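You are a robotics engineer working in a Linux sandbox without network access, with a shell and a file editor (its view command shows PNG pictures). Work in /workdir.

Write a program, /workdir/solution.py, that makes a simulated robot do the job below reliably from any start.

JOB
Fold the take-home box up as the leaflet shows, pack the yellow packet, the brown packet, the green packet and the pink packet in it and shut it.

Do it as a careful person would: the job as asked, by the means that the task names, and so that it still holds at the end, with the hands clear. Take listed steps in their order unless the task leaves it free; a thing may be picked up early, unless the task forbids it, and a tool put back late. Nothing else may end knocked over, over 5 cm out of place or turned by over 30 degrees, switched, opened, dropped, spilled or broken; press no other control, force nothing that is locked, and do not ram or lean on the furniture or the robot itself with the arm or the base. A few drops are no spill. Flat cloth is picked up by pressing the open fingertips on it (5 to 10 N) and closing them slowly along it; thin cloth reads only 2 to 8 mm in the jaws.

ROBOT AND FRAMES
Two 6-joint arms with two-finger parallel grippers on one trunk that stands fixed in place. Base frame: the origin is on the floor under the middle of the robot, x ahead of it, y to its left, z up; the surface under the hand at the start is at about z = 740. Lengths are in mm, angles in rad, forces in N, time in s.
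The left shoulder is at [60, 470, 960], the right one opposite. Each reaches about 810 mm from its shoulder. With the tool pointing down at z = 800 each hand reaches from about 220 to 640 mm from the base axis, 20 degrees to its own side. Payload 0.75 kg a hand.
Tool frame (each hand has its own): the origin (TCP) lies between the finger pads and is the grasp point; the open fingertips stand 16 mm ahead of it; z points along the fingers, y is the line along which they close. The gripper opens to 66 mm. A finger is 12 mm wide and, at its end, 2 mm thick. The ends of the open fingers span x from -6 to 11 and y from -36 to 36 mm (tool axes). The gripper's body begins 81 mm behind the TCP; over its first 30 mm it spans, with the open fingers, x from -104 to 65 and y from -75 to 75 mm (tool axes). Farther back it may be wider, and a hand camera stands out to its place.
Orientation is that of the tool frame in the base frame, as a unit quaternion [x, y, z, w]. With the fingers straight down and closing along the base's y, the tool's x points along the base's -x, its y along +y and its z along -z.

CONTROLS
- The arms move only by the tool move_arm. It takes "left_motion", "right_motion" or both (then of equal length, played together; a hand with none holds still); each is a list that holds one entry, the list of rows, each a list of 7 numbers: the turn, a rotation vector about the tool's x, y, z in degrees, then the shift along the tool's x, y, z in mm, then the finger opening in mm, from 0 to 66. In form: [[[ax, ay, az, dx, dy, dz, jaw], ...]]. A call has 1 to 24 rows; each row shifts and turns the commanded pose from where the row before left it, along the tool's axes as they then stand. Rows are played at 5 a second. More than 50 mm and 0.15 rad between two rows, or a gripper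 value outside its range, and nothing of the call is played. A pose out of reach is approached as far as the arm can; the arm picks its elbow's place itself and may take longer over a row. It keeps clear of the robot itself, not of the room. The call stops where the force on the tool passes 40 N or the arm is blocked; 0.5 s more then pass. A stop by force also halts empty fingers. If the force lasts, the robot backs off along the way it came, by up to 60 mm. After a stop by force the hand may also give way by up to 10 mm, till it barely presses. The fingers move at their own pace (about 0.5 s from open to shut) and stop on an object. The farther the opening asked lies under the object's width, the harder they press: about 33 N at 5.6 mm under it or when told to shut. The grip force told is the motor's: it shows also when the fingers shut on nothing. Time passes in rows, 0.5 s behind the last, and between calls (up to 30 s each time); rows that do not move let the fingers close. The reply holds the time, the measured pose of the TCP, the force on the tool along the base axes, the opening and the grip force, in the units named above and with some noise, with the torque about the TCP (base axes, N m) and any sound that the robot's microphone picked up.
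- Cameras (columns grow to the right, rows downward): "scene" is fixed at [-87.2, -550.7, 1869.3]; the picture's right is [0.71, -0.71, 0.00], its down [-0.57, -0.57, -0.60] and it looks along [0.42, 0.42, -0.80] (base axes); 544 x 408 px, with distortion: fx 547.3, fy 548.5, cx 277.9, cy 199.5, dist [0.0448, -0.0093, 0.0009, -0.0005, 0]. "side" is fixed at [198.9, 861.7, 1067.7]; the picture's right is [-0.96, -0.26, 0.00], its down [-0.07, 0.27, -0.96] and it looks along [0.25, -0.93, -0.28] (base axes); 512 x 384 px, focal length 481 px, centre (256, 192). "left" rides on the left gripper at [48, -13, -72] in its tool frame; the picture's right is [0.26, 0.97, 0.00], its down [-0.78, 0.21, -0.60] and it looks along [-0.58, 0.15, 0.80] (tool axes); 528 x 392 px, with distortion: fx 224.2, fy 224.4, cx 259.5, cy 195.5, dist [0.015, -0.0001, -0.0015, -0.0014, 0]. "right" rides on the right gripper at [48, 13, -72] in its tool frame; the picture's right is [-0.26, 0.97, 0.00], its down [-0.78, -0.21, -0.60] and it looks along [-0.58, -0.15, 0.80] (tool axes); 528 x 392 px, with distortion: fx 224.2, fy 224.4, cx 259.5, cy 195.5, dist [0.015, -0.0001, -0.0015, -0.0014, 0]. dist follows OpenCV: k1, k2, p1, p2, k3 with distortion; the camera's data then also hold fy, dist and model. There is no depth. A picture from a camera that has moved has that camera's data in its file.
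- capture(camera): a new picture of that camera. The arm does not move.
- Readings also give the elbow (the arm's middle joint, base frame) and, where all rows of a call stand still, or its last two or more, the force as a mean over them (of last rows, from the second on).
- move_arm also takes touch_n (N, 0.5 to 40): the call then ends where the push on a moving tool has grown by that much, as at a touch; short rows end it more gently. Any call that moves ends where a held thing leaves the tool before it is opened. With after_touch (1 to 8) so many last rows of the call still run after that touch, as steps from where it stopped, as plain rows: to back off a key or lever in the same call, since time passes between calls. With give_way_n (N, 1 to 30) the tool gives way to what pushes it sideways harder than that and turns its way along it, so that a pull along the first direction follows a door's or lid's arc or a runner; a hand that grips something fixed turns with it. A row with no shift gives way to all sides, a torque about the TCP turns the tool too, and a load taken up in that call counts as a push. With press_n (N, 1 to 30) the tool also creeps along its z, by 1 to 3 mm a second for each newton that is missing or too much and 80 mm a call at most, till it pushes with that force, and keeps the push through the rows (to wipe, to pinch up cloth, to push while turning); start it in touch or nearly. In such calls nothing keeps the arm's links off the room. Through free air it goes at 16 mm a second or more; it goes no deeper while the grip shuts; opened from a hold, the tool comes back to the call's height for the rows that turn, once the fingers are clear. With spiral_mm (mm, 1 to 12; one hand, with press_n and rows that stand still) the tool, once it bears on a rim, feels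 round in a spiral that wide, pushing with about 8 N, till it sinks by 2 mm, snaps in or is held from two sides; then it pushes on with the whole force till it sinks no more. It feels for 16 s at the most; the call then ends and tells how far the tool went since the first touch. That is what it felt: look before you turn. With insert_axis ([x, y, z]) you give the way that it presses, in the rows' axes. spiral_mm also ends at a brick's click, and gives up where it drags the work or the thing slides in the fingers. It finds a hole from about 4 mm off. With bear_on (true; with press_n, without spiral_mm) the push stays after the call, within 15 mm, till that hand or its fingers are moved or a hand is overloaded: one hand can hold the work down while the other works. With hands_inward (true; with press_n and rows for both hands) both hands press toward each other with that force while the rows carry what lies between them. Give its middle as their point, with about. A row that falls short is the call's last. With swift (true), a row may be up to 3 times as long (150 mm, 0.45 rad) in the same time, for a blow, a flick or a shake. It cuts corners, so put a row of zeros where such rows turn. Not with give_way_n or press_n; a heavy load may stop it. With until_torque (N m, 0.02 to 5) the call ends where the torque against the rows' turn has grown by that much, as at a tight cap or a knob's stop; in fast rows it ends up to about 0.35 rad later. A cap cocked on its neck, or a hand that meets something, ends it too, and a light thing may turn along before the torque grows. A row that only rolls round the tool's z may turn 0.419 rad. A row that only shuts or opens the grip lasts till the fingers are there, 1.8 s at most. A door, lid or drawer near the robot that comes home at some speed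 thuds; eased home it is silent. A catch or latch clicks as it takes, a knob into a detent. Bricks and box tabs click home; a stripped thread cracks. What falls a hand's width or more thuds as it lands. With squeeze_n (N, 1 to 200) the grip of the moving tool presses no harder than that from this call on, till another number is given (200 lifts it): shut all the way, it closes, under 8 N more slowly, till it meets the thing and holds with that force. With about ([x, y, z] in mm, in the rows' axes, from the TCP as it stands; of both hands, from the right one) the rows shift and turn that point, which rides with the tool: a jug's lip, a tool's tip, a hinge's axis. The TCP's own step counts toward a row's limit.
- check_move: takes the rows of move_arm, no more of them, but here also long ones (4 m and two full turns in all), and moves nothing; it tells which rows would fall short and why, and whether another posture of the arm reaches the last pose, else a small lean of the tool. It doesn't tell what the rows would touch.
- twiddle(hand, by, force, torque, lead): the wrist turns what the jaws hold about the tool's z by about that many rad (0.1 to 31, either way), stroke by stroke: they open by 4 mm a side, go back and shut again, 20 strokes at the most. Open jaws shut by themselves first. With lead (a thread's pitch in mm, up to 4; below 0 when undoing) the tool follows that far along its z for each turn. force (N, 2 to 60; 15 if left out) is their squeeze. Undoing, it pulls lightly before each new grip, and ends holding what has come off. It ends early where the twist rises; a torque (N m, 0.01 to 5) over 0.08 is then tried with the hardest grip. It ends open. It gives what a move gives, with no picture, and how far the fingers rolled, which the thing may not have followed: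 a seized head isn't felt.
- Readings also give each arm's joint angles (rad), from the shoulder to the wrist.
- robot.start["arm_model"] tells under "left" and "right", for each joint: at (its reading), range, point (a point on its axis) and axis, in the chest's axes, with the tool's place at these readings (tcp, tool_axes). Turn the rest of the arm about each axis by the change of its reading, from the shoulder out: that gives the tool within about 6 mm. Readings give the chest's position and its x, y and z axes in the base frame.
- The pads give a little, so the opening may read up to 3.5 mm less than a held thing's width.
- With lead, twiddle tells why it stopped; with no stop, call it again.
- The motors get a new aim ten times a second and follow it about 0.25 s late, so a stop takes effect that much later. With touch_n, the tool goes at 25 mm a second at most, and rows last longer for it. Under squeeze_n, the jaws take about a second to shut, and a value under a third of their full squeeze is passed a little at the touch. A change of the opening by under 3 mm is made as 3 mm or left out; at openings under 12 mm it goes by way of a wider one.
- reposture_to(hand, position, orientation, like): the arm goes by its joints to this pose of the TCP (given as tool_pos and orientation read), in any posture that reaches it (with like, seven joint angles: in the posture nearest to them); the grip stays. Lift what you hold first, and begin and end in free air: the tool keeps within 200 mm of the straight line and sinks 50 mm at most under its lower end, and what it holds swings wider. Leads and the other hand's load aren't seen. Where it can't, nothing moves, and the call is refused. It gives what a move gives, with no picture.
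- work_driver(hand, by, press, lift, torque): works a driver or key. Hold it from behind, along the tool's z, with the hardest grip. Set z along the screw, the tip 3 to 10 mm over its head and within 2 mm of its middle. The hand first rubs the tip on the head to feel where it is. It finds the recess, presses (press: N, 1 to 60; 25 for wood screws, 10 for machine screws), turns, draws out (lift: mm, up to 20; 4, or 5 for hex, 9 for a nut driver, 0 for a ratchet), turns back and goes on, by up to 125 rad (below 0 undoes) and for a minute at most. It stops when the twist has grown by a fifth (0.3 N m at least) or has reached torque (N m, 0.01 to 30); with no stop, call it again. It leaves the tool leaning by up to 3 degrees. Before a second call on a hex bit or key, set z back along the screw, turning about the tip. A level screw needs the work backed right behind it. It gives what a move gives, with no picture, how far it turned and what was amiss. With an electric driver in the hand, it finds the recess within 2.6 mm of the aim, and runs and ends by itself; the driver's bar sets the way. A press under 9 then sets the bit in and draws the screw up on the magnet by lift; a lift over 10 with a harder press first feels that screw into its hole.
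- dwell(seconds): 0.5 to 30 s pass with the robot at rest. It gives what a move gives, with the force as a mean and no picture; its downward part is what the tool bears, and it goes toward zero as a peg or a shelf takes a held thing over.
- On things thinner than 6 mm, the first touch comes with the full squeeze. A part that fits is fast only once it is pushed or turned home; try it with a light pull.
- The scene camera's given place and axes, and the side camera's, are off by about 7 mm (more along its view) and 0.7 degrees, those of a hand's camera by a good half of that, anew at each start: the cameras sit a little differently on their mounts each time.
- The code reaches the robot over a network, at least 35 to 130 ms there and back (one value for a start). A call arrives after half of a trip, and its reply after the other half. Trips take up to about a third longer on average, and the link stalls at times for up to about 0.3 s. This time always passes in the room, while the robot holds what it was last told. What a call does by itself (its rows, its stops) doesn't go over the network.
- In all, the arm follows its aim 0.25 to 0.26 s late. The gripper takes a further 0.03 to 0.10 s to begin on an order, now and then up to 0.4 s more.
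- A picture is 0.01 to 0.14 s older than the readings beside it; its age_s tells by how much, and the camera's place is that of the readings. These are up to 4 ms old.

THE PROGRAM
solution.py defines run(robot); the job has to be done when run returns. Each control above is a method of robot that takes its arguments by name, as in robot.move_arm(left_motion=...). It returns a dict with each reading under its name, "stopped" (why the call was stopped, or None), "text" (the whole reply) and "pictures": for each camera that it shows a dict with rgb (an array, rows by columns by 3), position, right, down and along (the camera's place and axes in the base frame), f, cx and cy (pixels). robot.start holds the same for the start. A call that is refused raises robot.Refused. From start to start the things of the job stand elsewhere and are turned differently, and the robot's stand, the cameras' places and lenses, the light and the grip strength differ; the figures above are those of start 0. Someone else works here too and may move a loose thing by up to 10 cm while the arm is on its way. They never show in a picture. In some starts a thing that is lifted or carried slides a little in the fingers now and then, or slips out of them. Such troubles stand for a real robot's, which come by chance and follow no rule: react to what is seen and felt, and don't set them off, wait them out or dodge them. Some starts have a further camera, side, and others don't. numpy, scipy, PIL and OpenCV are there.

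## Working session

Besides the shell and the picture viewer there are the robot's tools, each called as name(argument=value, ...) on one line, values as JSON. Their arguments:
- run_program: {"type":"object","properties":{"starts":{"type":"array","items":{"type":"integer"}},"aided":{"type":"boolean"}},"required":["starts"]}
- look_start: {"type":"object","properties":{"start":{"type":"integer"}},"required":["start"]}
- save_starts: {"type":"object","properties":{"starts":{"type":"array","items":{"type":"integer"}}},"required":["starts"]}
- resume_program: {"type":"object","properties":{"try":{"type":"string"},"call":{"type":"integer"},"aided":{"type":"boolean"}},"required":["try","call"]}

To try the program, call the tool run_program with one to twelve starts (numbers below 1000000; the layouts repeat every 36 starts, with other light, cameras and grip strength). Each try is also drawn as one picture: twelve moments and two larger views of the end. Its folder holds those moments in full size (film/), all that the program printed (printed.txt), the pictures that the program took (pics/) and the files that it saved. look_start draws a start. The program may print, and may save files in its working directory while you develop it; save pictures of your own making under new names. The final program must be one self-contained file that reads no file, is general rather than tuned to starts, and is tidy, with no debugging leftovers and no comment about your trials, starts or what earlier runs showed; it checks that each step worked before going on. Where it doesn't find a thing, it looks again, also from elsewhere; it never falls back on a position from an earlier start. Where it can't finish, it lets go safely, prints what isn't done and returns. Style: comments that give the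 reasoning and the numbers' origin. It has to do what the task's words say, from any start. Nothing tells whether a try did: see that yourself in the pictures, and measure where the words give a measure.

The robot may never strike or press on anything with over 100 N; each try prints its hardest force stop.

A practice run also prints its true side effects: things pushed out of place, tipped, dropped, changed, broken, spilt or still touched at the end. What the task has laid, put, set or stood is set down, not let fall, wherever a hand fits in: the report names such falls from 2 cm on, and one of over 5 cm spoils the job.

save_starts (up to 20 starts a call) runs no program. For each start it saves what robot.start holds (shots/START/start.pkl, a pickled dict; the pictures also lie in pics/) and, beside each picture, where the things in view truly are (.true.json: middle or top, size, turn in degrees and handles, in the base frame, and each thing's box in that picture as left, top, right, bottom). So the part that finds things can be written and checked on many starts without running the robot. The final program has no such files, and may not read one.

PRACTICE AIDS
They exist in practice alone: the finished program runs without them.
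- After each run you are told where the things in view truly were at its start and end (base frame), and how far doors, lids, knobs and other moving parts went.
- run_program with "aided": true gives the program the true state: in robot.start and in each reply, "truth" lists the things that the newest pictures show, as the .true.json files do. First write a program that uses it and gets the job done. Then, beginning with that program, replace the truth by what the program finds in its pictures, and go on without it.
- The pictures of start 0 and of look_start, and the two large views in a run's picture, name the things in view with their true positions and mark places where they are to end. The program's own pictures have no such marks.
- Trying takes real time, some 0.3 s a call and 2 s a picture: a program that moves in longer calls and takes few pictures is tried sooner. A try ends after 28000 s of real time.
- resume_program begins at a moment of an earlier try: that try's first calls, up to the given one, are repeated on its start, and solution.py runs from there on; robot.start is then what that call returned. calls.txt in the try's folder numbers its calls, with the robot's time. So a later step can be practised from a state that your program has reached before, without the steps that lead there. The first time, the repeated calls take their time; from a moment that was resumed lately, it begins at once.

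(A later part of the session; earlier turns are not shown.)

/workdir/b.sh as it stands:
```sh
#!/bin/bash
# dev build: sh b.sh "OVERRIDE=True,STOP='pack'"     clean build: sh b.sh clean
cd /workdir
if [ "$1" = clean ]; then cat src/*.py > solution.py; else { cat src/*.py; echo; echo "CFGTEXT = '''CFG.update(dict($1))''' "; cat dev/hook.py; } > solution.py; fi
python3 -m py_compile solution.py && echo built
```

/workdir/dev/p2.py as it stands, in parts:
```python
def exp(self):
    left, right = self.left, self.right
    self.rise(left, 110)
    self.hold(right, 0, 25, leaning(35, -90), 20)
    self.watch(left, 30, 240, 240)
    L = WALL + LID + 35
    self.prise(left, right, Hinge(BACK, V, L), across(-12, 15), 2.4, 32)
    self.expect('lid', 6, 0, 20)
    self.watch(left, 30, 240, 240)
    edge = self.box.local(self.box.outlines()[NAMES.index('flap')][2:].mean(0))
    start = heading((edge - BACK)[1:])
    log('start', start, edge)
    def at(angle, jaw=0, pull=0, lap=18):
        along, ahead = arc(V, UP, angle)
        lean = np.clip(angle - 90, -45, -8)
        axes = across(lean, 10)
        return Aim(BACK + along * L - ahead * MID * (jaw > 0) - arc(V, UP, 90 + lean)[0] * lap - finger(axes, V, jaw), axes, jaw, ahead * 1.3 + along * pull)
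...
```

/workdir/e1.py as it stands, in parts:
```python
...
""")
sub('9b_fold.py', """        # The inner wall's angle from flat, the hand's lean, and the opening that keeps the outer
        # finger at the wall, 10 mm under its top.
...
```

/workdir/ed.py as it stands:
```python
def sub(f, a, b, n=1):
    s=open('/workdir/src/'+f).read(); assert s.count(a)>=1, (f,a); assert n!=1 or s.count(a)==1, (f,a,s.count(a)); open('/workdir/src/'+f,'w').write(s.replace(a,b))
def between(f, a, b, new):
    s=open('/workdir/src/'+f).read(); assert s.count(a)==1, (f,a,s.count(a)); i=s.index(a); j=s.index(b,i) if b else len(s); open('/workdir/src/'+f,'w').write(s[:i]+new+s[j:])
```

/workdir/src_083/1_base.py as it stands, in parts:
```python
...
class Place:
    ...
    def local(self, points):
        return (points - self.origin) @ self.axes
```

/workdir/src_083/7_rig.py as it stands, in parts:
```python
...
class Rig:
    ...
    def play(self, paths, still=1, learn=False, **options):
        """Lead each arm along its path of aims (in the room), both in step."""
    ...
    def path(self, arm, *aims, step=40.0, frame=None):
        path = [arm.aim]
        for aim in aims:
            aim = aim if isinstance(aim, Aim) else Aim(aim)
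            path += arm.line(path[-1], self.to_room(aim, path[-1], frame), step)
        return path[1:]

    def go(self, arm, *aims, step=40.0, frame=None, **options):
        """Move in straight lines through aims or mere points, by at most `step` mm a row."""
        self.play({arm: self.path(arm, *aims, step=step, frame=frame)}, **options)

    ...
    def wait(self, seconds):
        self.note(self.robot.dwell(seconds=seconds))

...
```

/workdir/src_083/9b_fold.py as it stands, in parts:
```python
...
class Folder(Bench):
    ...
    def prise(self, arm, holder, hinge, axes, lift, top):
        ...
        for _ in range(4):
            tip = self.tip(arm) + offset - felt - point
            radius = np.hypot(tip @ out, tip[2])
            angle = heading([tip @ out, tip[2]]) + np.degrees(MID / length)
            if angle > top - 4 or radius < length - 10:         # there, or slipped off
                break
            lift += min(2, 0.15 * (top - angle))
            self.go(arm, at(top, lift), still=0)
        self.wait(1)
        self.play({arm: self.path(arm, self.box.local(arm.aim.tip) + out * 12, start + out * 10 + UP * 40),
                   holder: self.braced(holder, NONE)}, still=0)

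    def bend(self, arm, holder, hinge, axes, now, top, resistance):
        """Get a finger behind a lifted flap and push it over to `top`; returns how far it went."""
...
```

resume_program(try="083_start134", call=313, aided=true)

```text
start 134: the program ran to its end; ended at 580 s after 14 calls; force stops 1, the hardest at 40 N; side effects: none; picture: runs/089_start134/film.png
truly, at the start (base frame, mm): take-home box middle [354.0, 75.0, 741.0], turned 5.0 degrees; packet middle [329.0, -146.0, 754.0], turned -90.0 degrees; take-home box inside top [353.0, 77.0, 743.0], turned 5.0 degrees; packet middle [383.0, -187.0, 752.0], turned -91.0 degrees; packet middle [438.0, -243.0, 752.0], turned 90.0 degrees; packet middle [558.0, -193.0, 752.0], turned -85.0 degrees; take-home box front wall middle [364.0, -33.0, 741.0], turned to -0.0 degrees (shut 90.0, open 0.0); take-home box left side middle [241.0, 65.0, 741.0], turned to 0.0 degrees (shut 90.0, open 0.0); take-home box back wall middle [344.0, 183.0, 741.0], turned to -0.0 degrees (shut 90.0, open 0.0); take-home box right side middle [466.0, 85.0, 741.0], turned to 0.0 degrees (shut 90.0, open 0.0); take-home box wall top middle [366.0, -58.0, 741.0], turned to -0.0 degrees (shut 90.0, open 0.0); take-home box left front ear middle [251.0, -45.0, 741.0], turned to -0.0 degrees (shut 90.0, open 0.0); take-home box left back ear middle [231.0, 172.0, 741.0], turned to 0.0 degrees (shut 90.0, open 0.0); take-home box inner wall middle [368.0, -82.0, 741.0], turned to -0.0 degrees (shut 90.0, open 0.0); take-home box right front ear middle [476.0, -24.0, 741.0], turned to -0.0 degrees (shut 90.0, open 0.0); take-home box right back ear middle [456.0, 193.0, 741.0], turned to 0.0 degrees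 (shut 90.0, open 0.0)
truly, at the end (base frame, mm): take-home box middle [387.0, -76.0, 741.0], turned 0.0 degrees; packet middle [284.0, -208.0, 752.0], turned -46.0 degrees; take-home box inside top [387.0, -74.0, 743.0], turned 0.0 degrees; packet middle [429.0, -224.0, 752.0], turned -165.0 degrees; packet middle [432.0, -292.0, 752.0], turned -180.0 degrees; packet middle [558.0, -193.0, 752.0], turned -85.0 degrees; take-home box left side middle [296.0, -76.0, 763.0], turned to 90.0 degrees (shut 90.0, open 0.0); take-home box back wall middle [387.0, 32.0, 741.0], turned to 0.0 degrees (shut 90.0, open 0.0); take-home box left back ear middle [320.0, 9.0, 763.0], turned to 85.5 degrees (shut 90.0, open 0.0); take-home box right side middle [479.0, -75.0, 763.0], turned to 90.0 degrees (shut 90.0, open 0.0); take-home box inner wall middle [388.0, -156.0, 764.0], turned to 97.7 degrees (shut 90.0, open 0.0); take-home box right back ear middle [454.0, 10.0, 763.0], turned to 84.4 degrees (shut 90.0, open 0.0); take-home box front wall middle [388.0, -163.0, 763.0], turned to 89.4 degrees (shut 90.0, open 0.0); take-home box wall top middle [388.0, -159.0, 785.0], turned to 81.2 degrees (shut 90.0, open 0.0); take-home box lid flap middle [386.0, 234.0, 752.0], turned to 1.0 degrees (shut 90.0, open 0.0); take-home box lid middle [386.0, 135.0, 746.0], turned to 3.4 degrees (shut 90.0, open 0.0)
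truly, parts that move: take-home box front wall turns from 90 (shut) to 0 (open) degrees: -0 at the start, -0 to 89.4 on the way, 89.4 at the end; take-home box left side turns from 90 (shut) to 0 (open) degrees: 0 at the start, 0 to 90 on the way, 90 at the end; take-home box back wall turns from 90 (shut) to 0 (open) degrees: -0 at the start, -0 to 13.9 on the way, 0 at the end; take-home box right side turns from 90 (shut) to 0 (open) degrees: 0 at the start, 0 to 90 on the way, 90 at the end; take-home box wall top turns from 90 (shut) to 0 (open) degrees: -0 at the start, -0 to 81.2 on the way, 81.2 at the end; take-home box left front ear turns from 90 (shut) to 0 (open) degrees: -0 at the start, -0 to -0 on the way, -0 at the end; take-home box left back ear turns from 90 (shut) to 0 (open) degrees: 0 at the start, 0 to 85.5 on the way, 85.5 at the end; take-home box inner wall turns from 90 (shut) to 0 (open) degrees: -0 at the start, -0 to 97.7 on the way, 97.7 at the end
Traceback (most recent call last):
  File "solution.py", line 2565, in run
    if CFG.get('PRE'): exec(open('/workdir/dev/' + CFG['PRE'] + '.py').read(), globals())
                       ~~~~^^^^^^^^^^^^^^^^^^^^^^^^^^^^^^^^^^^^^^^^^^^^^^^^^^^^^^^^^^^^^^
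  File "<string>", line 38, in <module>
  File "<string>", line 7, in exp
  File "solution.py", line 1745, in prise
    self.play({arm: self.path(arm, self.box.local(arm.aim.tip) + out * 12, start + out * 10 + UP * 40),
    ~~~~~~~~~^^^^^^^^^^^^^^^^^^^^^^^^^^^^^^^^^^^^^^^^^^^^^^^^^^^^^^^^^^^^^^^^^^^^^^^^^^^^^^^^^^^^^^^^^^
  File "solution.py", line 2482, in play_
    return _play(self, paths, **kw)
  File "solution.py", line 1054, in play
    self.send({arm: own[first:first + 24] for arm, own in rows.items()}, **options)
    ~~~~~~~~~^^^^^^^^^^^^^^^^^^^^^^^^^^^^^^^^^^^^^^^^^^^^^^^^^^^^^^^^^^^^^^^^^^^^^^
  File "solution.py", line 1041, in send
    raise Trouble(reply['stopped'])
<run_path>.Trouble: stopped in row 3 (right hand): the force on the tool passed its limit at 40 N (the readings are from after the stop); the commanded pose is now the measured one

calls 327 t580 steps 19 last: slide the tray into reach | T[387 -76 0] ns=90 nfe=90 nbe=86 fs=90 ffe=90 fbe=84 fw=89 wt=81 iw=98 l=3 fl=1
```

```bash
cd /workdir && python3 lg.py 089_start134 324 368 | grep -v PACKET | cut -c1-200; python3 lg.py 089_start134 | tail -26
```

```text
324 t574 prise:1730 L[4 293 9]d[-1 -3 1]F[-6 18 10]w66 R[-1 28 5]d[-1 -2 -1]F[0 -5 19]w0 T[387 -75 0]  
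325 t578 prise:1735 L[5 261 126]d[0 -6 2]F[1 2 -3]w64 T[387 -76 0] bw=14 l=18 fl=2 
326 t579 prise:1744    
     !! 327 stopped in row 3 (right hand): the force on the tool passed its limit at 40 N (the readings are from after the stop); 
327 t580 prise:1745 L[4 266 127]d[-1 -40 79]F[-2 2 -1]w64 R[-2 28 5]d[-2 -2 -1]F[-2 -1 2]w0  l=3 
>> Traceback (most recent call last):
  File "solution.py", line 2565, in run
    if CFG.get('PRE'): exec(open('/workdir/dev/' + CFG['PRE'] + '.py').read(), globals())
                       ~~~~^^^^^^^^^^^^^^^^^^^^^^^^^^^^^^^^^^^^^^^^^^^^^^^^^^^^^^^^^^^^^^
  File "<string>", line 38, in <module>
  File "<string>", line 7, in exp
  File "solution.py", line 1745, in prise
    self.play({arm: self.path(arm, self.box.local(arm.aim.tip) + out * 12, start + out * 10 + UP * 40),
    ~~~~~~~~~^^^^^^^^^^^^^^^^^^^^^^^^^^^^^^^^^^^^^^^^^^^^^^^^^^^^^^^^^^^^^^^^^^^^^^^^^^^^^^^^^^^^^^^^^^
               holder: self.braced(holder, NONE)}, still=0)
               ^^^^^^^^^^^^^^^^^^^^^^^^^^^^^^^^^^^^^^^^^^^^
  File "solution.py", line 2482, in play_
    return _play(self, paths, **kw)
  File "solution.py", line 1054, in play
    self.send({arm: own[first:first + 24] for arm, own in rows.items()}, **options)
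    ~~~~~~~~~^^^^^^^^^^^^^^^^^^^^^^^^^^^^^^^^^^^^^^^^^^^^^^^^^^^^^^^^^^^^^^^^^^^^^^
  File "solution.py", line 1041, in send
    raise Trouble(reply['stopped'])
<run_path>.Trouble: stopped in row 3 (right hand): the force on the tool passed its limit at 40 N (the readings are from after the stop); the commanded pose is now the measured one

>> calls 327 t580 steps 19 last: slide the tray into reach | T[387 -76 0] ns=90 nfe=90 nbe=86 fs=90 ffe=90 fbe=84 fw=89 wt=81 iw=98 l=3 fl=1
  LOOK 319 q=0.66 [388.2 -74.3 0.7] err[1.2 -0.3 0.1] ns=90 nfe=90? nbe=83 fs=90 ffe=90? fbe=82(84) fw=90 wt=84(81) iw=95(98)
     !! 327 stopped in row 3 (right hand): the force on the tool passed its limit at 40 N (the readings are from after the stop); 
>> Traceback (most recent call last):
  File "solution.py", line 2565, in run
    if CFG.get('PRE'): exec(open('/workdir/dev/' + CFG['PRE'] + '.py').read(), globals())
                       ~~~~^^^^^^^^^^^^^^^^^^^^^^^^^^^^^^^^^^^^^^^^^^^^^^^^^^^^^^^^^^^^^^
  File "<string>", line 38, in <module>
  File "<string>", line 7, in exp
  File "solution.py", line 1745, in prise
    self.play({arm: self.path(arm, self.box.local(arm.aim.tip) + out * 12, start + out * 10 + UP * 40),
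    ~~~~~~~~~^^^^^^^^^^^^^^^^^^^^^^^^^^^^^^^^^^^^^^^^^^^^^^^^^^^^^^^^^^^^^^^^^^^^^^^^^^^^^^^^^^^^^^^^^^
               holder: self.braced(holder, NONE)}, still=0)
               ^^^^^^^^^^^^^^^^^^^^^^^^^^^^^^^^^^^^^^^^^^^^
  File "solution.py", line 2482, in play_
    return _play(self, paths, **kw)
  File "solution.py", line 1054, in play
    self.send({arm: own[first:first + 24] for arm, own in rows.items()}, **options)
    ~~~~~~~~~^^^^^^^^^^^^^^^^^^^^^^^^^^^^^^^^^^^^^^^^^^^^^^^^^^^^^^^^^^^^^^^^^^^^^^
  File "solution.py", line 1041, in send
    raise Trouble(reply['stopped'])
<run_path>.Trouble: stopped in row 3 (right hand): the force on the tool passed its limit at 40 N (the readings are from after the stop); the commanded pose is now the measured one

>> calls 327 t580 steps 19 last: slide the tray into reach | T[387 -76 0] ns=90 nfe=90 nbe=86 fs=90 ffe=90 fbe=84 fw=89 wt=81 iw=98 l=3 fl=1
```

```bash
cd /workdir && cat > e.py <<'EOF'
from ed import sub, between
sub('9b_fold.py', '''        self.wait(1)
        self.play({arm: self.path(arm, self.box.local(arm.aim.tip) + out * 12, start''', '''        self.wait(1)
        if length > 100:        # let down first, or it would slap the table
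            self.wait(1.5)
            self.go(arm, *[at(angle, 0) for angle in np.linspace(top, top - 24, 7)[1:]])
        self.play({arm: self.path(arm, self.box.local(arm.aim.tip) + out * 12, start''')
EOF
python3 e.py; sed -i 's/2.4, 32)/2.4, 37)/' dev/p2.py; sh b.sh "RUN='083_start134',CALL=313,MAX=3,STOP='pack',PRE='p2'"
```

```text
built
```

resume_program(try="083_start134", call=313, aided=true)

```text
start 134: the program ran to its end; ended at 848 s after 169 calls; force stops 0; side effects: none; picture: runs/090_start134/film.png
truly, at the start (base frame, mm): take-home box middle [354.0, 75.0, 741.0], turned 5.0 degrees; packet middle [329.0, -146.0, 754.0], turned -90.0 degrees; take-home box inside top [353.0, 77.0, 743.0], turned 5.0 degrees; packet middle [383.0, -187.0, 752.0], turned -91.0 degrees; packet middle [438.0, -243.0, 752.0], turned 90.0 degrees; packet middle [558.0, -193.0, 752.0], turned -85.0 degrees; take-home box front wall middle [364.0, -33.0, 741.0], turned to -0.0 degrees (shut 90.0, open 0.0); take-home box left side middle [241.0, 65.0, 741.0], turned to 0.0 degrees (shut 90.0, open 0.0); take-home box back wall middle [344.0, 183.0, 741.0], turned to -0.0 degrees (shut 90.0, open 0.0); take-home box right side middle [466.0, 85.0, 741.0], turned to 0.0 degrees (shut 90.0, open 0.0); take-home box wall top middle [366.0, -58.0, 741.0], turned to -0.0 degrees (shut 90.0, open 0.0); take-home box left front ear middle [251.0, -45.0, 741.0], turned to -0.0 degrees (shut 90.0, open 0.0); take-home box left back ear middle [231.0, 172.0, 741.0], turned to 0.0 degrees (shut 90.0, open 0.0); take-home box inner wall middle [368.0, -82.0, 741.0], turned to -0.0 degrees (shut 90.0, open 0.0); take-home box right front ear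 middle [476.0, -24.0, 741.0], turned to -0.0 degrees (shut 90.0, open 0.0); take-home box right back ear middle [456.0, 193.0, 741.0], turned to 0.0 degrees (shut 90.0, open 0.0)
truly, at the end (base frame, mm): take-home box middle [386.0, -80.0, 741.0], turned 0.0 degrees; packet middle [284.0, -208.0, 752.0], turned -46.0 degrees; take-home box inside top [386.0, -78.0, 743.0], turned 0.0 degrees; packet middle [429.0, -224.0, 752.0], turned -165.0 degrees; packet middle [432.0, -292.0, 752.0], turned -180.0 degrees; packet middle [558.0, -193.0, 752.0], turned -85.0 degrees; take-home box lid flap middle [386.0, 149.0, 905.0], turned to 52.7 degrees (shut 90.0, open 0.0); take-home box wall top middle [386.0, -163.0, 785.0], turned to 81.3 degrees (shut 90.0, open 0.0); take-home box inner wall middle [386.0, -159.0, 764.0], turned to 97.6 degrees (shut 90.0, open 0.0); take-home box front wall middle [386.0, -166.0, 763.0], turned to 89.4 degrees (shut 90.0, open 0.0); take-home box left side middle [294.0, -79.0, 763.0], turned to 89.8 degrees (shut 90.0, open 0.0); take-home box right side middle [477.0, -80.0, 763.0], turned to 89.9 degrees (shut 90.0, open 0.0); take-home box lid middle [386.0, 96.0, 828.0], turned to 8.0 degrees (shut 90.0, open 0.0); take-home box right lid wing middle [473.0, 86.0, 842.0], turned to 92.1 degrees (shut 90.0, open 0.0); take-home box left lid wing middle [299.0, 86.0, 842.0], turned to 90.4 degrees (shut 90.0, open 0.0); take-home box left back ear middle [319.0, 6.0, 763.0], turned to 85.7 degrees (shut 90.0, open 0.0)
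truly, parts that move: take-home box front wall turns from 90 (shut) to 0 (open) degrees: -0 at the start, -0 to 89.4 on the way, 89.4 at the end; take-home box left side turns from 90 (shut) to 0 (open) degrees: 0 at the start, 0 to 90 on the way, 89.8 at the end; take-home box back wall turns from 90 (shut) to 0 (open) degrees: -0 at the start, -0 to 89.5 on the way, 39.1 at the end; take-home box right side turns from 90 (shut) to 0 (open) degrees: 0 at the start, 0 to 90 on the way, 89.9 at the end; take-home box wall top turns from 90 (shut) to 0 (open) degrees: -0 at the start, -0 to 81.3 on the way, 81.3 at the end; take-home box left front ear turns from 90 (shut) to 0 (open) degrees: -0 at the start, -0 to -0 on the way, -0 at the end; take-home box left back ear turns from 90 (shut) to 0 (open) degrees: 0 at the start, 0 to 88.9 on the way, 85.7 at the end; take-home box inner wall turns from 90 (shut) to 0 (open) degrees: -0 at the start, -0 to 97.7 on the way, 97.6 at the end
STOPPED by hook
calls 482 t848 steps 29 last: pack the yellow packet | T[386 -80 -0] ns=90 nfe=90 nbe=86 fs=90 ffe=90 fbe=85 fw=89 wt=81 iw=98 bw=39 l=8 nwg=90 fwg=92 fl=53
```

```bash
cd /workdir && python3 lg.py 090_start134 324 372 | grep -v PACKET | cut -c1-200; python3 lg.py 090_start134 | tail -24
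```

```text
324 t574 prise:1730 L[4 294 8]d[-1 -2 1]F[-5 18 8]w66 R[-2 28 5]d[-2 -2 -1]F[1 -5 20]w0 T[387 -75 1]  
325 t578 prise:1735 L[5 251 141]d[0 -6 0]F[1 2 -3]w64 T[387 -76 0] bw=13 l=25 fl=2 
326 t579 prise:1744    
327 t582 prise:1746    
328 t584 prise:1747 L[3 281 64]d[-2 -9 2]F[0 -1 1]w64  l=6 
329 t585 prise:1748 L[4 304 47]d[-1 -2 -1]F[0 0 2]w64 R[-2 27 4]d[-2 -2 -2]F[2 3 22]w0   
330 t586 hover:1388 L[5 305 72]d[0 -1 -3]F[0 -1 -4]w64   
331 t590 hover:1390 L[0 295 132]d[0 1 -2]F[4 -2 -1]w64   
  LOOK 333 q=0.66 [387.5 -76.3 0.4] err[0.5 -0.3 0.0] l=6
start 5.112751822441645 [  0.  326.8  23. ]
334 t595 exp:19 L[-2 317 79]d[-2 -1 -1]F[2 1 1]w61   
335 t596 exp:20 L[-3 313 30]d[-3 -2 0]F[-3 1 2]w61   
336 t598 exp:21 L[1 265 125]d[1 3 -2]F[0 0 -4]w8  bw=15 l=24 
337 t600 exp:22 L[0 265 126]d[0 1 0]F[5 -2 -1]w2 T[387 -76 1] fl=5 
338 t601 exp:23 L[0 266 126]d[0 2 0]F[-3 -5 -3]w2  bw=18 l=21 
339 t602 exp:25 L[1 244 152]d[1 4 -3]F[-1 -2 -6]w2 T[387 -76 0] bw=26 fl=-2 
340 t603 exp:25 L[3 213 179]d[3 2 0]F[-7 1 -4]w2 T[387 -77 -0] bw=37 fl=-4 
341 t604 exp:25 L[3 178 199]d[3 0 2]F[-5 3 -4]w2  fbe=86 bw=48 
342 t606 exp:25   bw=58 
343 t607 exp:25   nbe=88 fbe=88 bw=70 fl=-7 
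344 t608 exp:25   bw=80 l=18 fl=-14 
345 t612 exp:26    
346 t614 exp:27 L[4 228 169]d[4 2 2]F[2 -1 1]w2  nbe=86 fbe=85 bw=37 l=16 fl=-3 
347 t616 exp:28 L[4 228 170]d[4 2 2]F[2 -2 0]w40  l=10 
348 t617 exp:29    
349 t621 hover:1390    
  LOOK 351 q=0.66 [388.0 -75.9 -0.3] err[1.0 1.1 0.0] bw=38(36)
STEP x 351
352 t630 lay_lid_back:2131 L[5 193 182]d[5 1 -1]F[-3 4 0]w0   
353 t633 lay_lid_back:2132 L[-2 263 4]d[-2 0 1]F[1 -1 17]w0   
354 t637 lay_lid_back:2133    
355 t638 lay_lid_back:2134 L[1 250 63]d[1 -1 0]F[1 0 -2]w0 R[-2 28 4]d[-1 -3 -2]F[0 -2 25]w0  bw=4 l=4 
356 t639 hover:1388 L[0 251 74]d[0 -1 -1]F[0 0 -3]w0   
357 t643 hover:1390 L[-1 294 134]d[-1 0 0]F[5 -2 0]w66   
  LOOK 359 q=0.66 [388.0 -77.1 -0.2] err[1.0 -0.1 0.1] bw=4
STEP y 359
STEP call 359 t643 fold the far wing up 
360 t647 hold:1123 R[-2 31 88]d[-2 -1 -2]F[0 1 -3]w0 T[387 -76 -0]  
361 t650 hold:1124 R[0 201 92]d[0 -3 -2]F[-5 -7 0]w0   
362 t652 hold:1125 R[1 204 18]d[1 0 0]F[-4 -7 3]w0   
363 t654 hold:1126 R[1 203 4]d[1 -1 -2]F[6 9 18]w0 T[388 -76 0]/6 l=2 
  LOOK 365 q=0.52 [389.6 -77.3 0.2] err[1.6 -1.3 0.2] bw=0(4)
366 t656 press:1133 R[2 203 4]d[1 -2 -2]F[9 15 21]w0   
367 t658 prise:1717 L[96 216 76]d[0 0 0]F[-5 3 0]w66 T[388 -76 -0]/6  
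368 t659 prise:1718 L[96 214 16]d[-1 -2 0]F[-4 2 2]w66   
369 t661 prise:1719 L[94 218 7]d[-2 1 0]F[-5 5 11]w65 T[387 -77 0]/6  
370 t662 prise:1729 L[93 217 7]d[4 1 1]F[14 0 10]w66 R[1 203 5]d[0 -1 -1]F[7 10 23]w0   
371 t663 prise:1730 L[89 218 7]d[0 2 0]F[19 1 9]w66 R[1 203 5]d[1 -1 -1]F[-10 7 24]w0   
372 t667 prise:1735 L[75 218 36]d[-6 2 7]F[18 3 8]w66  fwg=55 
  LOOK 365 q=0.52 [389.6 -77.3 0.2] err[1.6 -1.3 0.2] bw=0(4)
  LOOK 378 q=0.50 [389.0 -77.2 0.6] err[2.0 -0.2 0.6] fwg=16(27)*
  LOOK 381 q=0.51 [388.5 -77.4 0.7] err[1.5 -0.4 0.7] fwg=16(27)*
  LOOK 384 q=0.50 [389.0 -77.8 0.5] err[2.0 -0.8 0.5] fwg=16(27)*
STEP call 384 t680 fold the far wing up 
  LOOK 396 q=0.55 [388.9 -77.8 0.6] err[1.9 -0.8 0.6] l=1 fwg=87(92)
STEP call 396 t700 fold the near wing up 
  LOOK 410 q=0.57 [388.2 -78.4 0.1] err[1.2 -0.4 0.3] nwg=40(44)
STEP call 410 t721 fold the near wing up 
  LOOK 422 q=0.56 [388.2 -78.2 0.1] err[1.2 -0.2 0.1] nbe=79(86) fbe=78(84) nwg=89
STEP call 422 t742 fold the flap up 
  LOOK 435 q=0.56 [388.3 -77.9 0.1] err[1.3 0.1 0.2] fl=9(4)
STEP call 435 t765 fold the flap up 
  LOOK 449 q=0.57 [388.5 -77.0 0.0] err[1.5 1.0 0.2] fwg=91 fl=39
STEP call 449 t790 fold the flap up 
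  LOOK 461 q=0.58 [388.9 -76.8 -0.0] err[1.9 1.2 -0.0] fl=54
STEP call 461 t813 raise the lid 
  LOOK 468 q=0.67 [387.2 -77.6 -0.4] err[0.2 1.4 -0.1] bw=6
  LOOK 477 q=0.65 [386.8 -80.3 -0.2] err[0.8 -1.3 0.1] fbe=78(85)* bw=41 l=6
STEP call 477 t840 look into the tray 
  LOOK 482 q=0.61 [386.6 -78.9 -0.0] err[0.6 1.1 0.1] nbe=83
STEP call 482 t848 pack the yellow packet 
>> STOPPED by hook
>> calls 482 t848 steps 29 last: pack the yellow packet | T[386 -80 -0] ns=90 nfe=90 nbe=86 fs=90 ffe=90 fbe=85 fw=89 wt=81 iw=98 bw=39 l=8 nwg=90 fwg=92 fl=53
```

```bash
cd /workdir && grep -n "PARENT\|CARRIES\|STATE\|\.parent\|angles\b" src/*.py | grep -v "^src/9b" | cut -c1-190; sed -n 60,150p src/4_see.py
```

```text
src/1_base.py:3:Units are mm, N and s; angles are in degrees, except for joints and rotation vectors (rad).
src/2_box.py:56:STATE = 3 + len(NAMES) - 1          # unknowns: the place, and an angle for all but the base
src/2_box.py:57:PARENT = np.array([NAMES.index(panel.parent or 'base') for panel in PANELS.values()])
src/2_box.py:60:# CARRIES[a, b]: panel b turns with the crease of panel a. No chain is longer than three creases.
src/2_box.py:61:CARRIES = np.array([[a in (b, PARENT[b], PARENT[PARENT[b]], 0) for b in range(len(NAMES))]
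src/2_box.py:67:# The angles at which the locked front holds these creases; its top doesn't fold quite square.
src/2_box.py:77:        self.angles = np.zeros(len(NAMES))
src/2_box.py:81:        return self.angles[NAMES.index(name)]
src/2_box.py:84:        self.angles[NAMES.index(name)] = angle
src/2_box.py:93:        turns = Rotation.from_rotvec(HINGE * np.radians(self.angles)[:, None]).as_matrix()
src/2_box.py:96:        for k, parent in list(enumerate(PARENT))[1:]:
src/2_box.py:134:        if panel.parent:
src/3_arm.py:42:        self.joints = np.array(get('joint angles'))[JOINTS]
src/3_arm.py:75:        """The joint angles for an aim, near the given ones, and by how many mm they miss it."""
src/4_see.py:90:    parent = turns[PARENT[panel], :, 2]
src/4_see.py:173:            slope[:, 3:STATE] = np.radians(dots(lever, hinges)) * CARRIES[1:, edges.panel].T
src/4_see.py:174:            slope[:, STATE + 6 * k:][:, :6] = -np.c_[g, np.cross(edges.points - view.position, g)]
src/4_see.py:187:        box.angles[1:] += step[3:STATE]
src/4_see.py:188:        for view, change in zip(views, step[STATE:].reshape(-1, 6)):
src/4_see.py:248:# Creases whose angles are searched together, as the one's panel hides in the other's error.
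src/4_see.py:254:    return CARRIES[NAMES.index(name)] & np.array([n == name or not n.endswith('ear') for n in NAMES])
src/4_see.py:258:    """Try creases at all angles of their ranges, and leave them as the views bear out best."""
src/4_see.py:259:    own, guess = moving_with(next(iter(ranges))), box.angles.copy()
src/4_see.py:262:    def score(angles):
src/4_see.py:263:        for name, angle in zip(ranges, angles):
src/4_see.py:268:        return found - 0.35 * expected - 0.01 * norm(box.angles - guess)
src/4_see.py:280:    """Fit the box's place and angles to calibrated views; `doubts` names the creases that have
src/4_see.py:283:    guess = box.angles.copy()
src/4_see.py:286:    certain = ~CARRIES[[NAMES.index(name) for name in doubts]].any(0)
src/4_see.py:288:    aligned = box.angles.copy()
src/4_see.py:293:    spread[3:][(box.angles != aligned)[1:]] = 5
src/4_see.py:295:    box.angles[1:] = np.where(spread[3:] < 1, guess[1:], box.angles[1:])
src/4_see.py:301:            box.angles = np.where(moving_with(group[0]), guess, box.angles)
src/5_cal.py:77:        information = align(copy.deepcopy(box), [view], np.full(STATE, 1e-3), (15, 0.06),
src/5_cal.py:78:                            (16, 12, 9, 7, 5, 4, 3, 2, 2))[STATE:, STATE:]
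def units(rows):
    return rows / (np.linalg.norm(rows, axis=-1, keepdims=True) + 1e-9)


def hidden(points, eye, turns, shifts):
    """Which points have one of the box's panels between them and the eye."""
    eyes = np.einsum('pji,pj->pi', turns, eye - shifts)[:, None]
    local = (points - shifts[:, None]) @ turns
    above, eye_above = local[..., 2] - MID, eyes[..., 2] - MID
    share = above / np.where(above == eye_above, 1, above - eye_above)
    hit = (local + (eyes - local) * share[..., None])[..., :2]
    within = (hit @ FENCE_OUT < FENCE_AT + 0.5).all(-1)
    return (within & (above * eye_above < 0) & (abs(above) > CARD - 0.4)).any(0)


Edges = namedtuple('Edges', 'points panel pixels normal slope scale cut')


def visible_edges(box, view, chosen=None):
    """The box's edge marks that the view should show, each on the rim of the face that it sees.
    With each go the outward normal in the picture and the pixels that it moves per mm."""
    turns, shifts = box.frames()
    index = np.arange(len(MARK_AT)) if chosen is None else np.flatnonzero(chosen[MARK_PANEL])
    panel, cut = MARK_PANEL[index], MARK_CUT[index]
    points = np.einsum('mij,mj->mi', turns[panel], MARK_AT[index]) + shifts[panel]
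    out, inner = np.einsum('mij,mj->mi', turns[panel], MARK_OUT[index]), turns[panel, :, 2]
    along, sight = np.cross(inner, out), units(view.position - points)
    facing = dots(inner, sight)
    # A folded crease shows only where it is the box's outline: one of its panels turns its
    # outside to the camera and the other doesn't.
    parent = turns[PARENT[panel], :, 2]
    keep = cut | ((facing * dots(parent, sight) < 0) & (dots(inner, parent) < 0.85))
    round_side = units(np.cross(along, sight))
    round_side *= -np.sign(dots(round_side, inner + parent))[:, None]
    side = np.where(cut[:, None], inner * np.sign(facing)[:, None], round_side)
    points = points + MID * side
    out = np.where(cut[:, None], out, round_side)
    pixels = view.pixels(points)
    keep &= sample(view.clear, pixels) > 0.99
    keep[keep] = ~hidden(points[keep], view.position, turns, shifts)
    points, pixels = points[keep], pixels[keep]
    steps = view.pixels(points[:, None] + np.eye(3) * 0.1) - pixels[:, None]
    tangent = np.einsum('mik,mi->mk', steps, along[keep]) * 10
    normal = units(tangent[:, ::-1] * [1, -1])
    slope = np.einsum('mik,mk->mi', steps, normal) * 10
    flip = np.where(dots(slope, out[keep]) < 0, -1, 1)[:, None]
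    return Edges(points, panel[keep], pixels, normal * flip, slope * flip,
                 np.linalg.norm(tangent, axis=1), cut[keep])


def edge_profiles(view, edges, reach):
    """Offsets along each mark's normal, and at each the strength of a step off the card and how
    far that is to be believed (0 to 1)."""
    offsets = np.arange(-reach - 2.5, reach + 2.6, 0.5)
    line = edges.pixels[:, None] + offsets[:, None] * edges.normal[:, None]
    tangent = edges.normal[:, None, ::-1] * [1, -1] * np.clip(2 * edges.scale, 1, 4)[:, None, None]
    tone = sum(sample(view.tone, line + k * tangent) for k in (-1, 0, 1)) / 3
    inside, step = tone[:, :-10], tone[:, 3:-7] - tone[:, 7:-3]
    # What lies beyond the card is nearly always warmer (wood) or darker (the cut, a shadow).
    weight = np.where(step * [-1, 1, 1] > 0, np.float32([1.5, 1.5, 1]), np.float32([0.5, 1.5, 0.35]))
    strength = np.linalg.norm(step * weight, axis=-1)
    # Card in shadow is lit by the table, and so is warmer.
    tint = np.maximum(inside[..., WARM] + 0.35 * np.minimum(inside[..., LIGHT], 0), 0)
    card = 1 / (1 + (tint / 0.22) ** 4 + (inside[..., GREEN] / 0.15) ** 4)
    clear = sample(view.clear, line)
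    belief = strength ** 2 / (strength ** 2 + 0.13 ** 2) * (0.2 + 0.8 * card) * clear[:, 5:-5]
    return offsets[5:-5], strength, belief


def edge_offsets(view, edges, reach):
    """For each mark the offset in pixels to the likeliest edge, and the belief in it."""
    offsets, strength, belief = edge_profiles(view, edges, reach + 0.5)
    left, middle, right = strength[:, :-2], strength[:, 1:-1], strength[:, 2:]
    peaks = np.where((middle >= left) & (middle > right), belief[:, 1:-1], 0)
    best = np.arange(len(peaks)), (peaks * np.exp(-0.5 * (offsets[1:-1] / reach) ** 2)).argmax(1)
    bend = np.minimum(left[best] - 2 * middle[best] + right[best], -1e-6)
    return offsets[1:-1][best[1]] + np.clip(0.25 * (left[best] - right[best]) / bend, -0.3, 0.3), peaks[best]


def edge_worth(edges):
    """Marks that crowd within a few pixels of each other count as one."""
    return np.clip(edges.scale * MARK_SPACING / 4, 0, 1)


def support(box, views, chosen=None, reach=1.0):
    """How much of the expected edges the views do show, and how much they should."""
    found = expected = 0.0
    for view in views:
        edges = visible_edges(box, view, chosen)
        worth = edge_worth(edges)
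        found += worth @ edge_offsets(view, edges, reach)[1]
```

```bash
cd /workdir && python3 lg.py 090_start134 422 448 | grep -v PACKET | cut -c1-200; python3 lg.py 090_start134 461 478 | grep -v PACKET | cut -c1-200; grep -n "self.holds\|\.holds" src/*.py
```

```text
  LOOK 422 q=0.56 [388.2 -78.2 0.1] err[1.2 -0.2 0.1] nbe=79(86) fbe=78(84) nwg=89
STEP call 422 t742 fold the flap up 
423 t744 press:1133    
424 t748 prise:1717 L[7 301 79]d[2 -3 1]F[3 -2 0]w64   
425 t749 prise:1718 L[5 304 19]d[0 0 1]F[1 0 2]w64   
426 t750 prise:1719 L[2 304 9]d[-3 0 0]F[-3 2 15]w64 R[1 201 4]d[0 -4 -2]F[3 7 22]w0   
427 t752 prise:1729 L[4 295 9]d[-1 -1 1]F[-4 10 3]w66 R[0 202 4]d[-1 -3 -2]F[0 1 27]w0 T[387 -78 -0]/6  
428 t753 prise:1730 L[4 294 9]d[-1 -2 1]F[-9 23 9]w66 R[0 202 4]d[-1 -3 -2]F[2 -11 24]w0   
429 t757 prise:1735 L[0 266 35]d[-5 -23 4]F[0 0 -3]w64  fl=4 
430 t759 prise:1744    
431 t760 prise:1748 L[7 305 47]d[1 -1 -1]F[3 -3 -2]w64 R[1 201 4]d[-1 -4 -2]F[-3 -2 22]w0 T[387 -78 0]/6  
432 t761 hover:1388 L[5 307 74]d[0 1 -1]F[-1 0 -3]w64 T[387 -78 -0]/6  
433 t765 hover:1390 L[-1 313 112]d[-1 0 -1]F[2 -1 0]w64   
  LOOK 435 q=0.56 [388.3 -77.9 0.1] err[1.3 0.1 0.2] fl=9(4)
STEP call 435 t765 fold the flap up 
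436 t767 press:1133    
437 t768 press:1133 R[1 201 4]d[0 -4 -2]F[2 2 28]w0   
438 t772 prise:1717 L[5 305 76]d[0 1 -2]F[3 -3 -1]w64 T[387 -78 0]/6  
439 t774 prise:1718 L[5 302 18]d[0 -2 0]F[-1 0 2]w64   
440 t775 prise:1719 L[2 304 8]d[-3 0 0]F[-4 3 15]w64 R[0 202 4]d[-1 -3 -2]F[-2 -1 20]w0   
441 t776 prise:1729 L[3 295 8]d[-2 -1 0]F[-6 10 5]w66 T[387 -78 -0]/6  
442 t778 prise:1730 L[3 293 9]d[-2 -3 1]F[-7 23 8]w66 R[0 201 4]d[-1 -4 -2]F[-1 -14 26]w0   
443 t782 prise:1735 L[2 272 35]d[-3 -17 4]F[0 5 -4]w65  fl=70 
444 t783 prise:1744   fl=73 
445 t784 prise:1748 L[4 306 47]d[-1 0 -1]F[3 -3 -3]w64 R[0 201 3]d[-1 -4 -3]F[-1 -1 28]w0  fl=37 
446 t785 hover:1388 L[3 308 73]d[-2 2 -2]F[0 0 -4]w64   
447 t790 hover:1390 L[-4 312 111]d[-4 0 -2]F[3 -1 -1]w64   
  LOOK 461 q=0.58 [388.9 -76.8 -0.0] err[1.9 1.2 -0.0] fl=54
STEP call 461 t813 raise the lid 
462 t815 hold:1123 R[2 202 92]d[2 -1 2]F[3 3 -1]w0 T[387 -78 -0] l=4 
463 t818 hold:1124 R[1 5 96]d[1 1 1]F[4 2 -2]w0   
464 t819 hold:1125 R[2 7 19]d[2 3 1]F[-4 -2 2]w0   
465 t821 hold:1126 R[0 4 4]d[0 0 -2]F[6 5 13]w0   
466 t823 hover:1390 L[-1 295 132]d[-1 1 -2]F[1 0 -3]w64 T[387 -79 -0]  
  LOOK 468 q=0.67 [387.2 -77.6 -0.4] err[0.2 1.4 -0.1] bw=6
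469 t826 get_behind_lid:2118 L[-1 357 92]d[-1 -3 0]F[0 0 2]w0   
470 t828 get_behind_lid:2119 L[1 295 8]d[1 0 2]F[-3 2 2]w0 T[386 -79 -0]  
471 t832 raise_lid:2110 L[3 46 166]d[3 0 -1]F[-3 4 0]w0  bw=89 l=20 
472 t835 raise_lid:2111  T[386 -79 0]  
473 t837 raise_lid:2112 L[1 227 107]d[1 -1 1]F[-1 0 2]w0 T[386 -79 -0] bw=39 l=8 
474 t838 raise_lid:2113    
475 t840 hover:1390    
  LOOK 477 q=0.65 [386.8 -80.3 -0.2] err[0.8 -1.3 0.1] fbe=78(85)* bw=41 l=6
STEP call 477 t840 look into the tray 
478 t846 hover:1388 R[2 6 75]d[0 -1 0]F[-1 -1 -2]w0 T[386 -80 -0]  
src/7_rig.py:25:        self.holds = {}
src/7_rig.py:112:        self.holds.pop(arm.name, None)
src/7_rig.py:119:        if arm.holding and self.holds.get(arm.name) == (u, v) and norm(self.tip(arm) - spot) < 12:
src/7_rig.py:127:        self.holds[arm.name] = u, v
```

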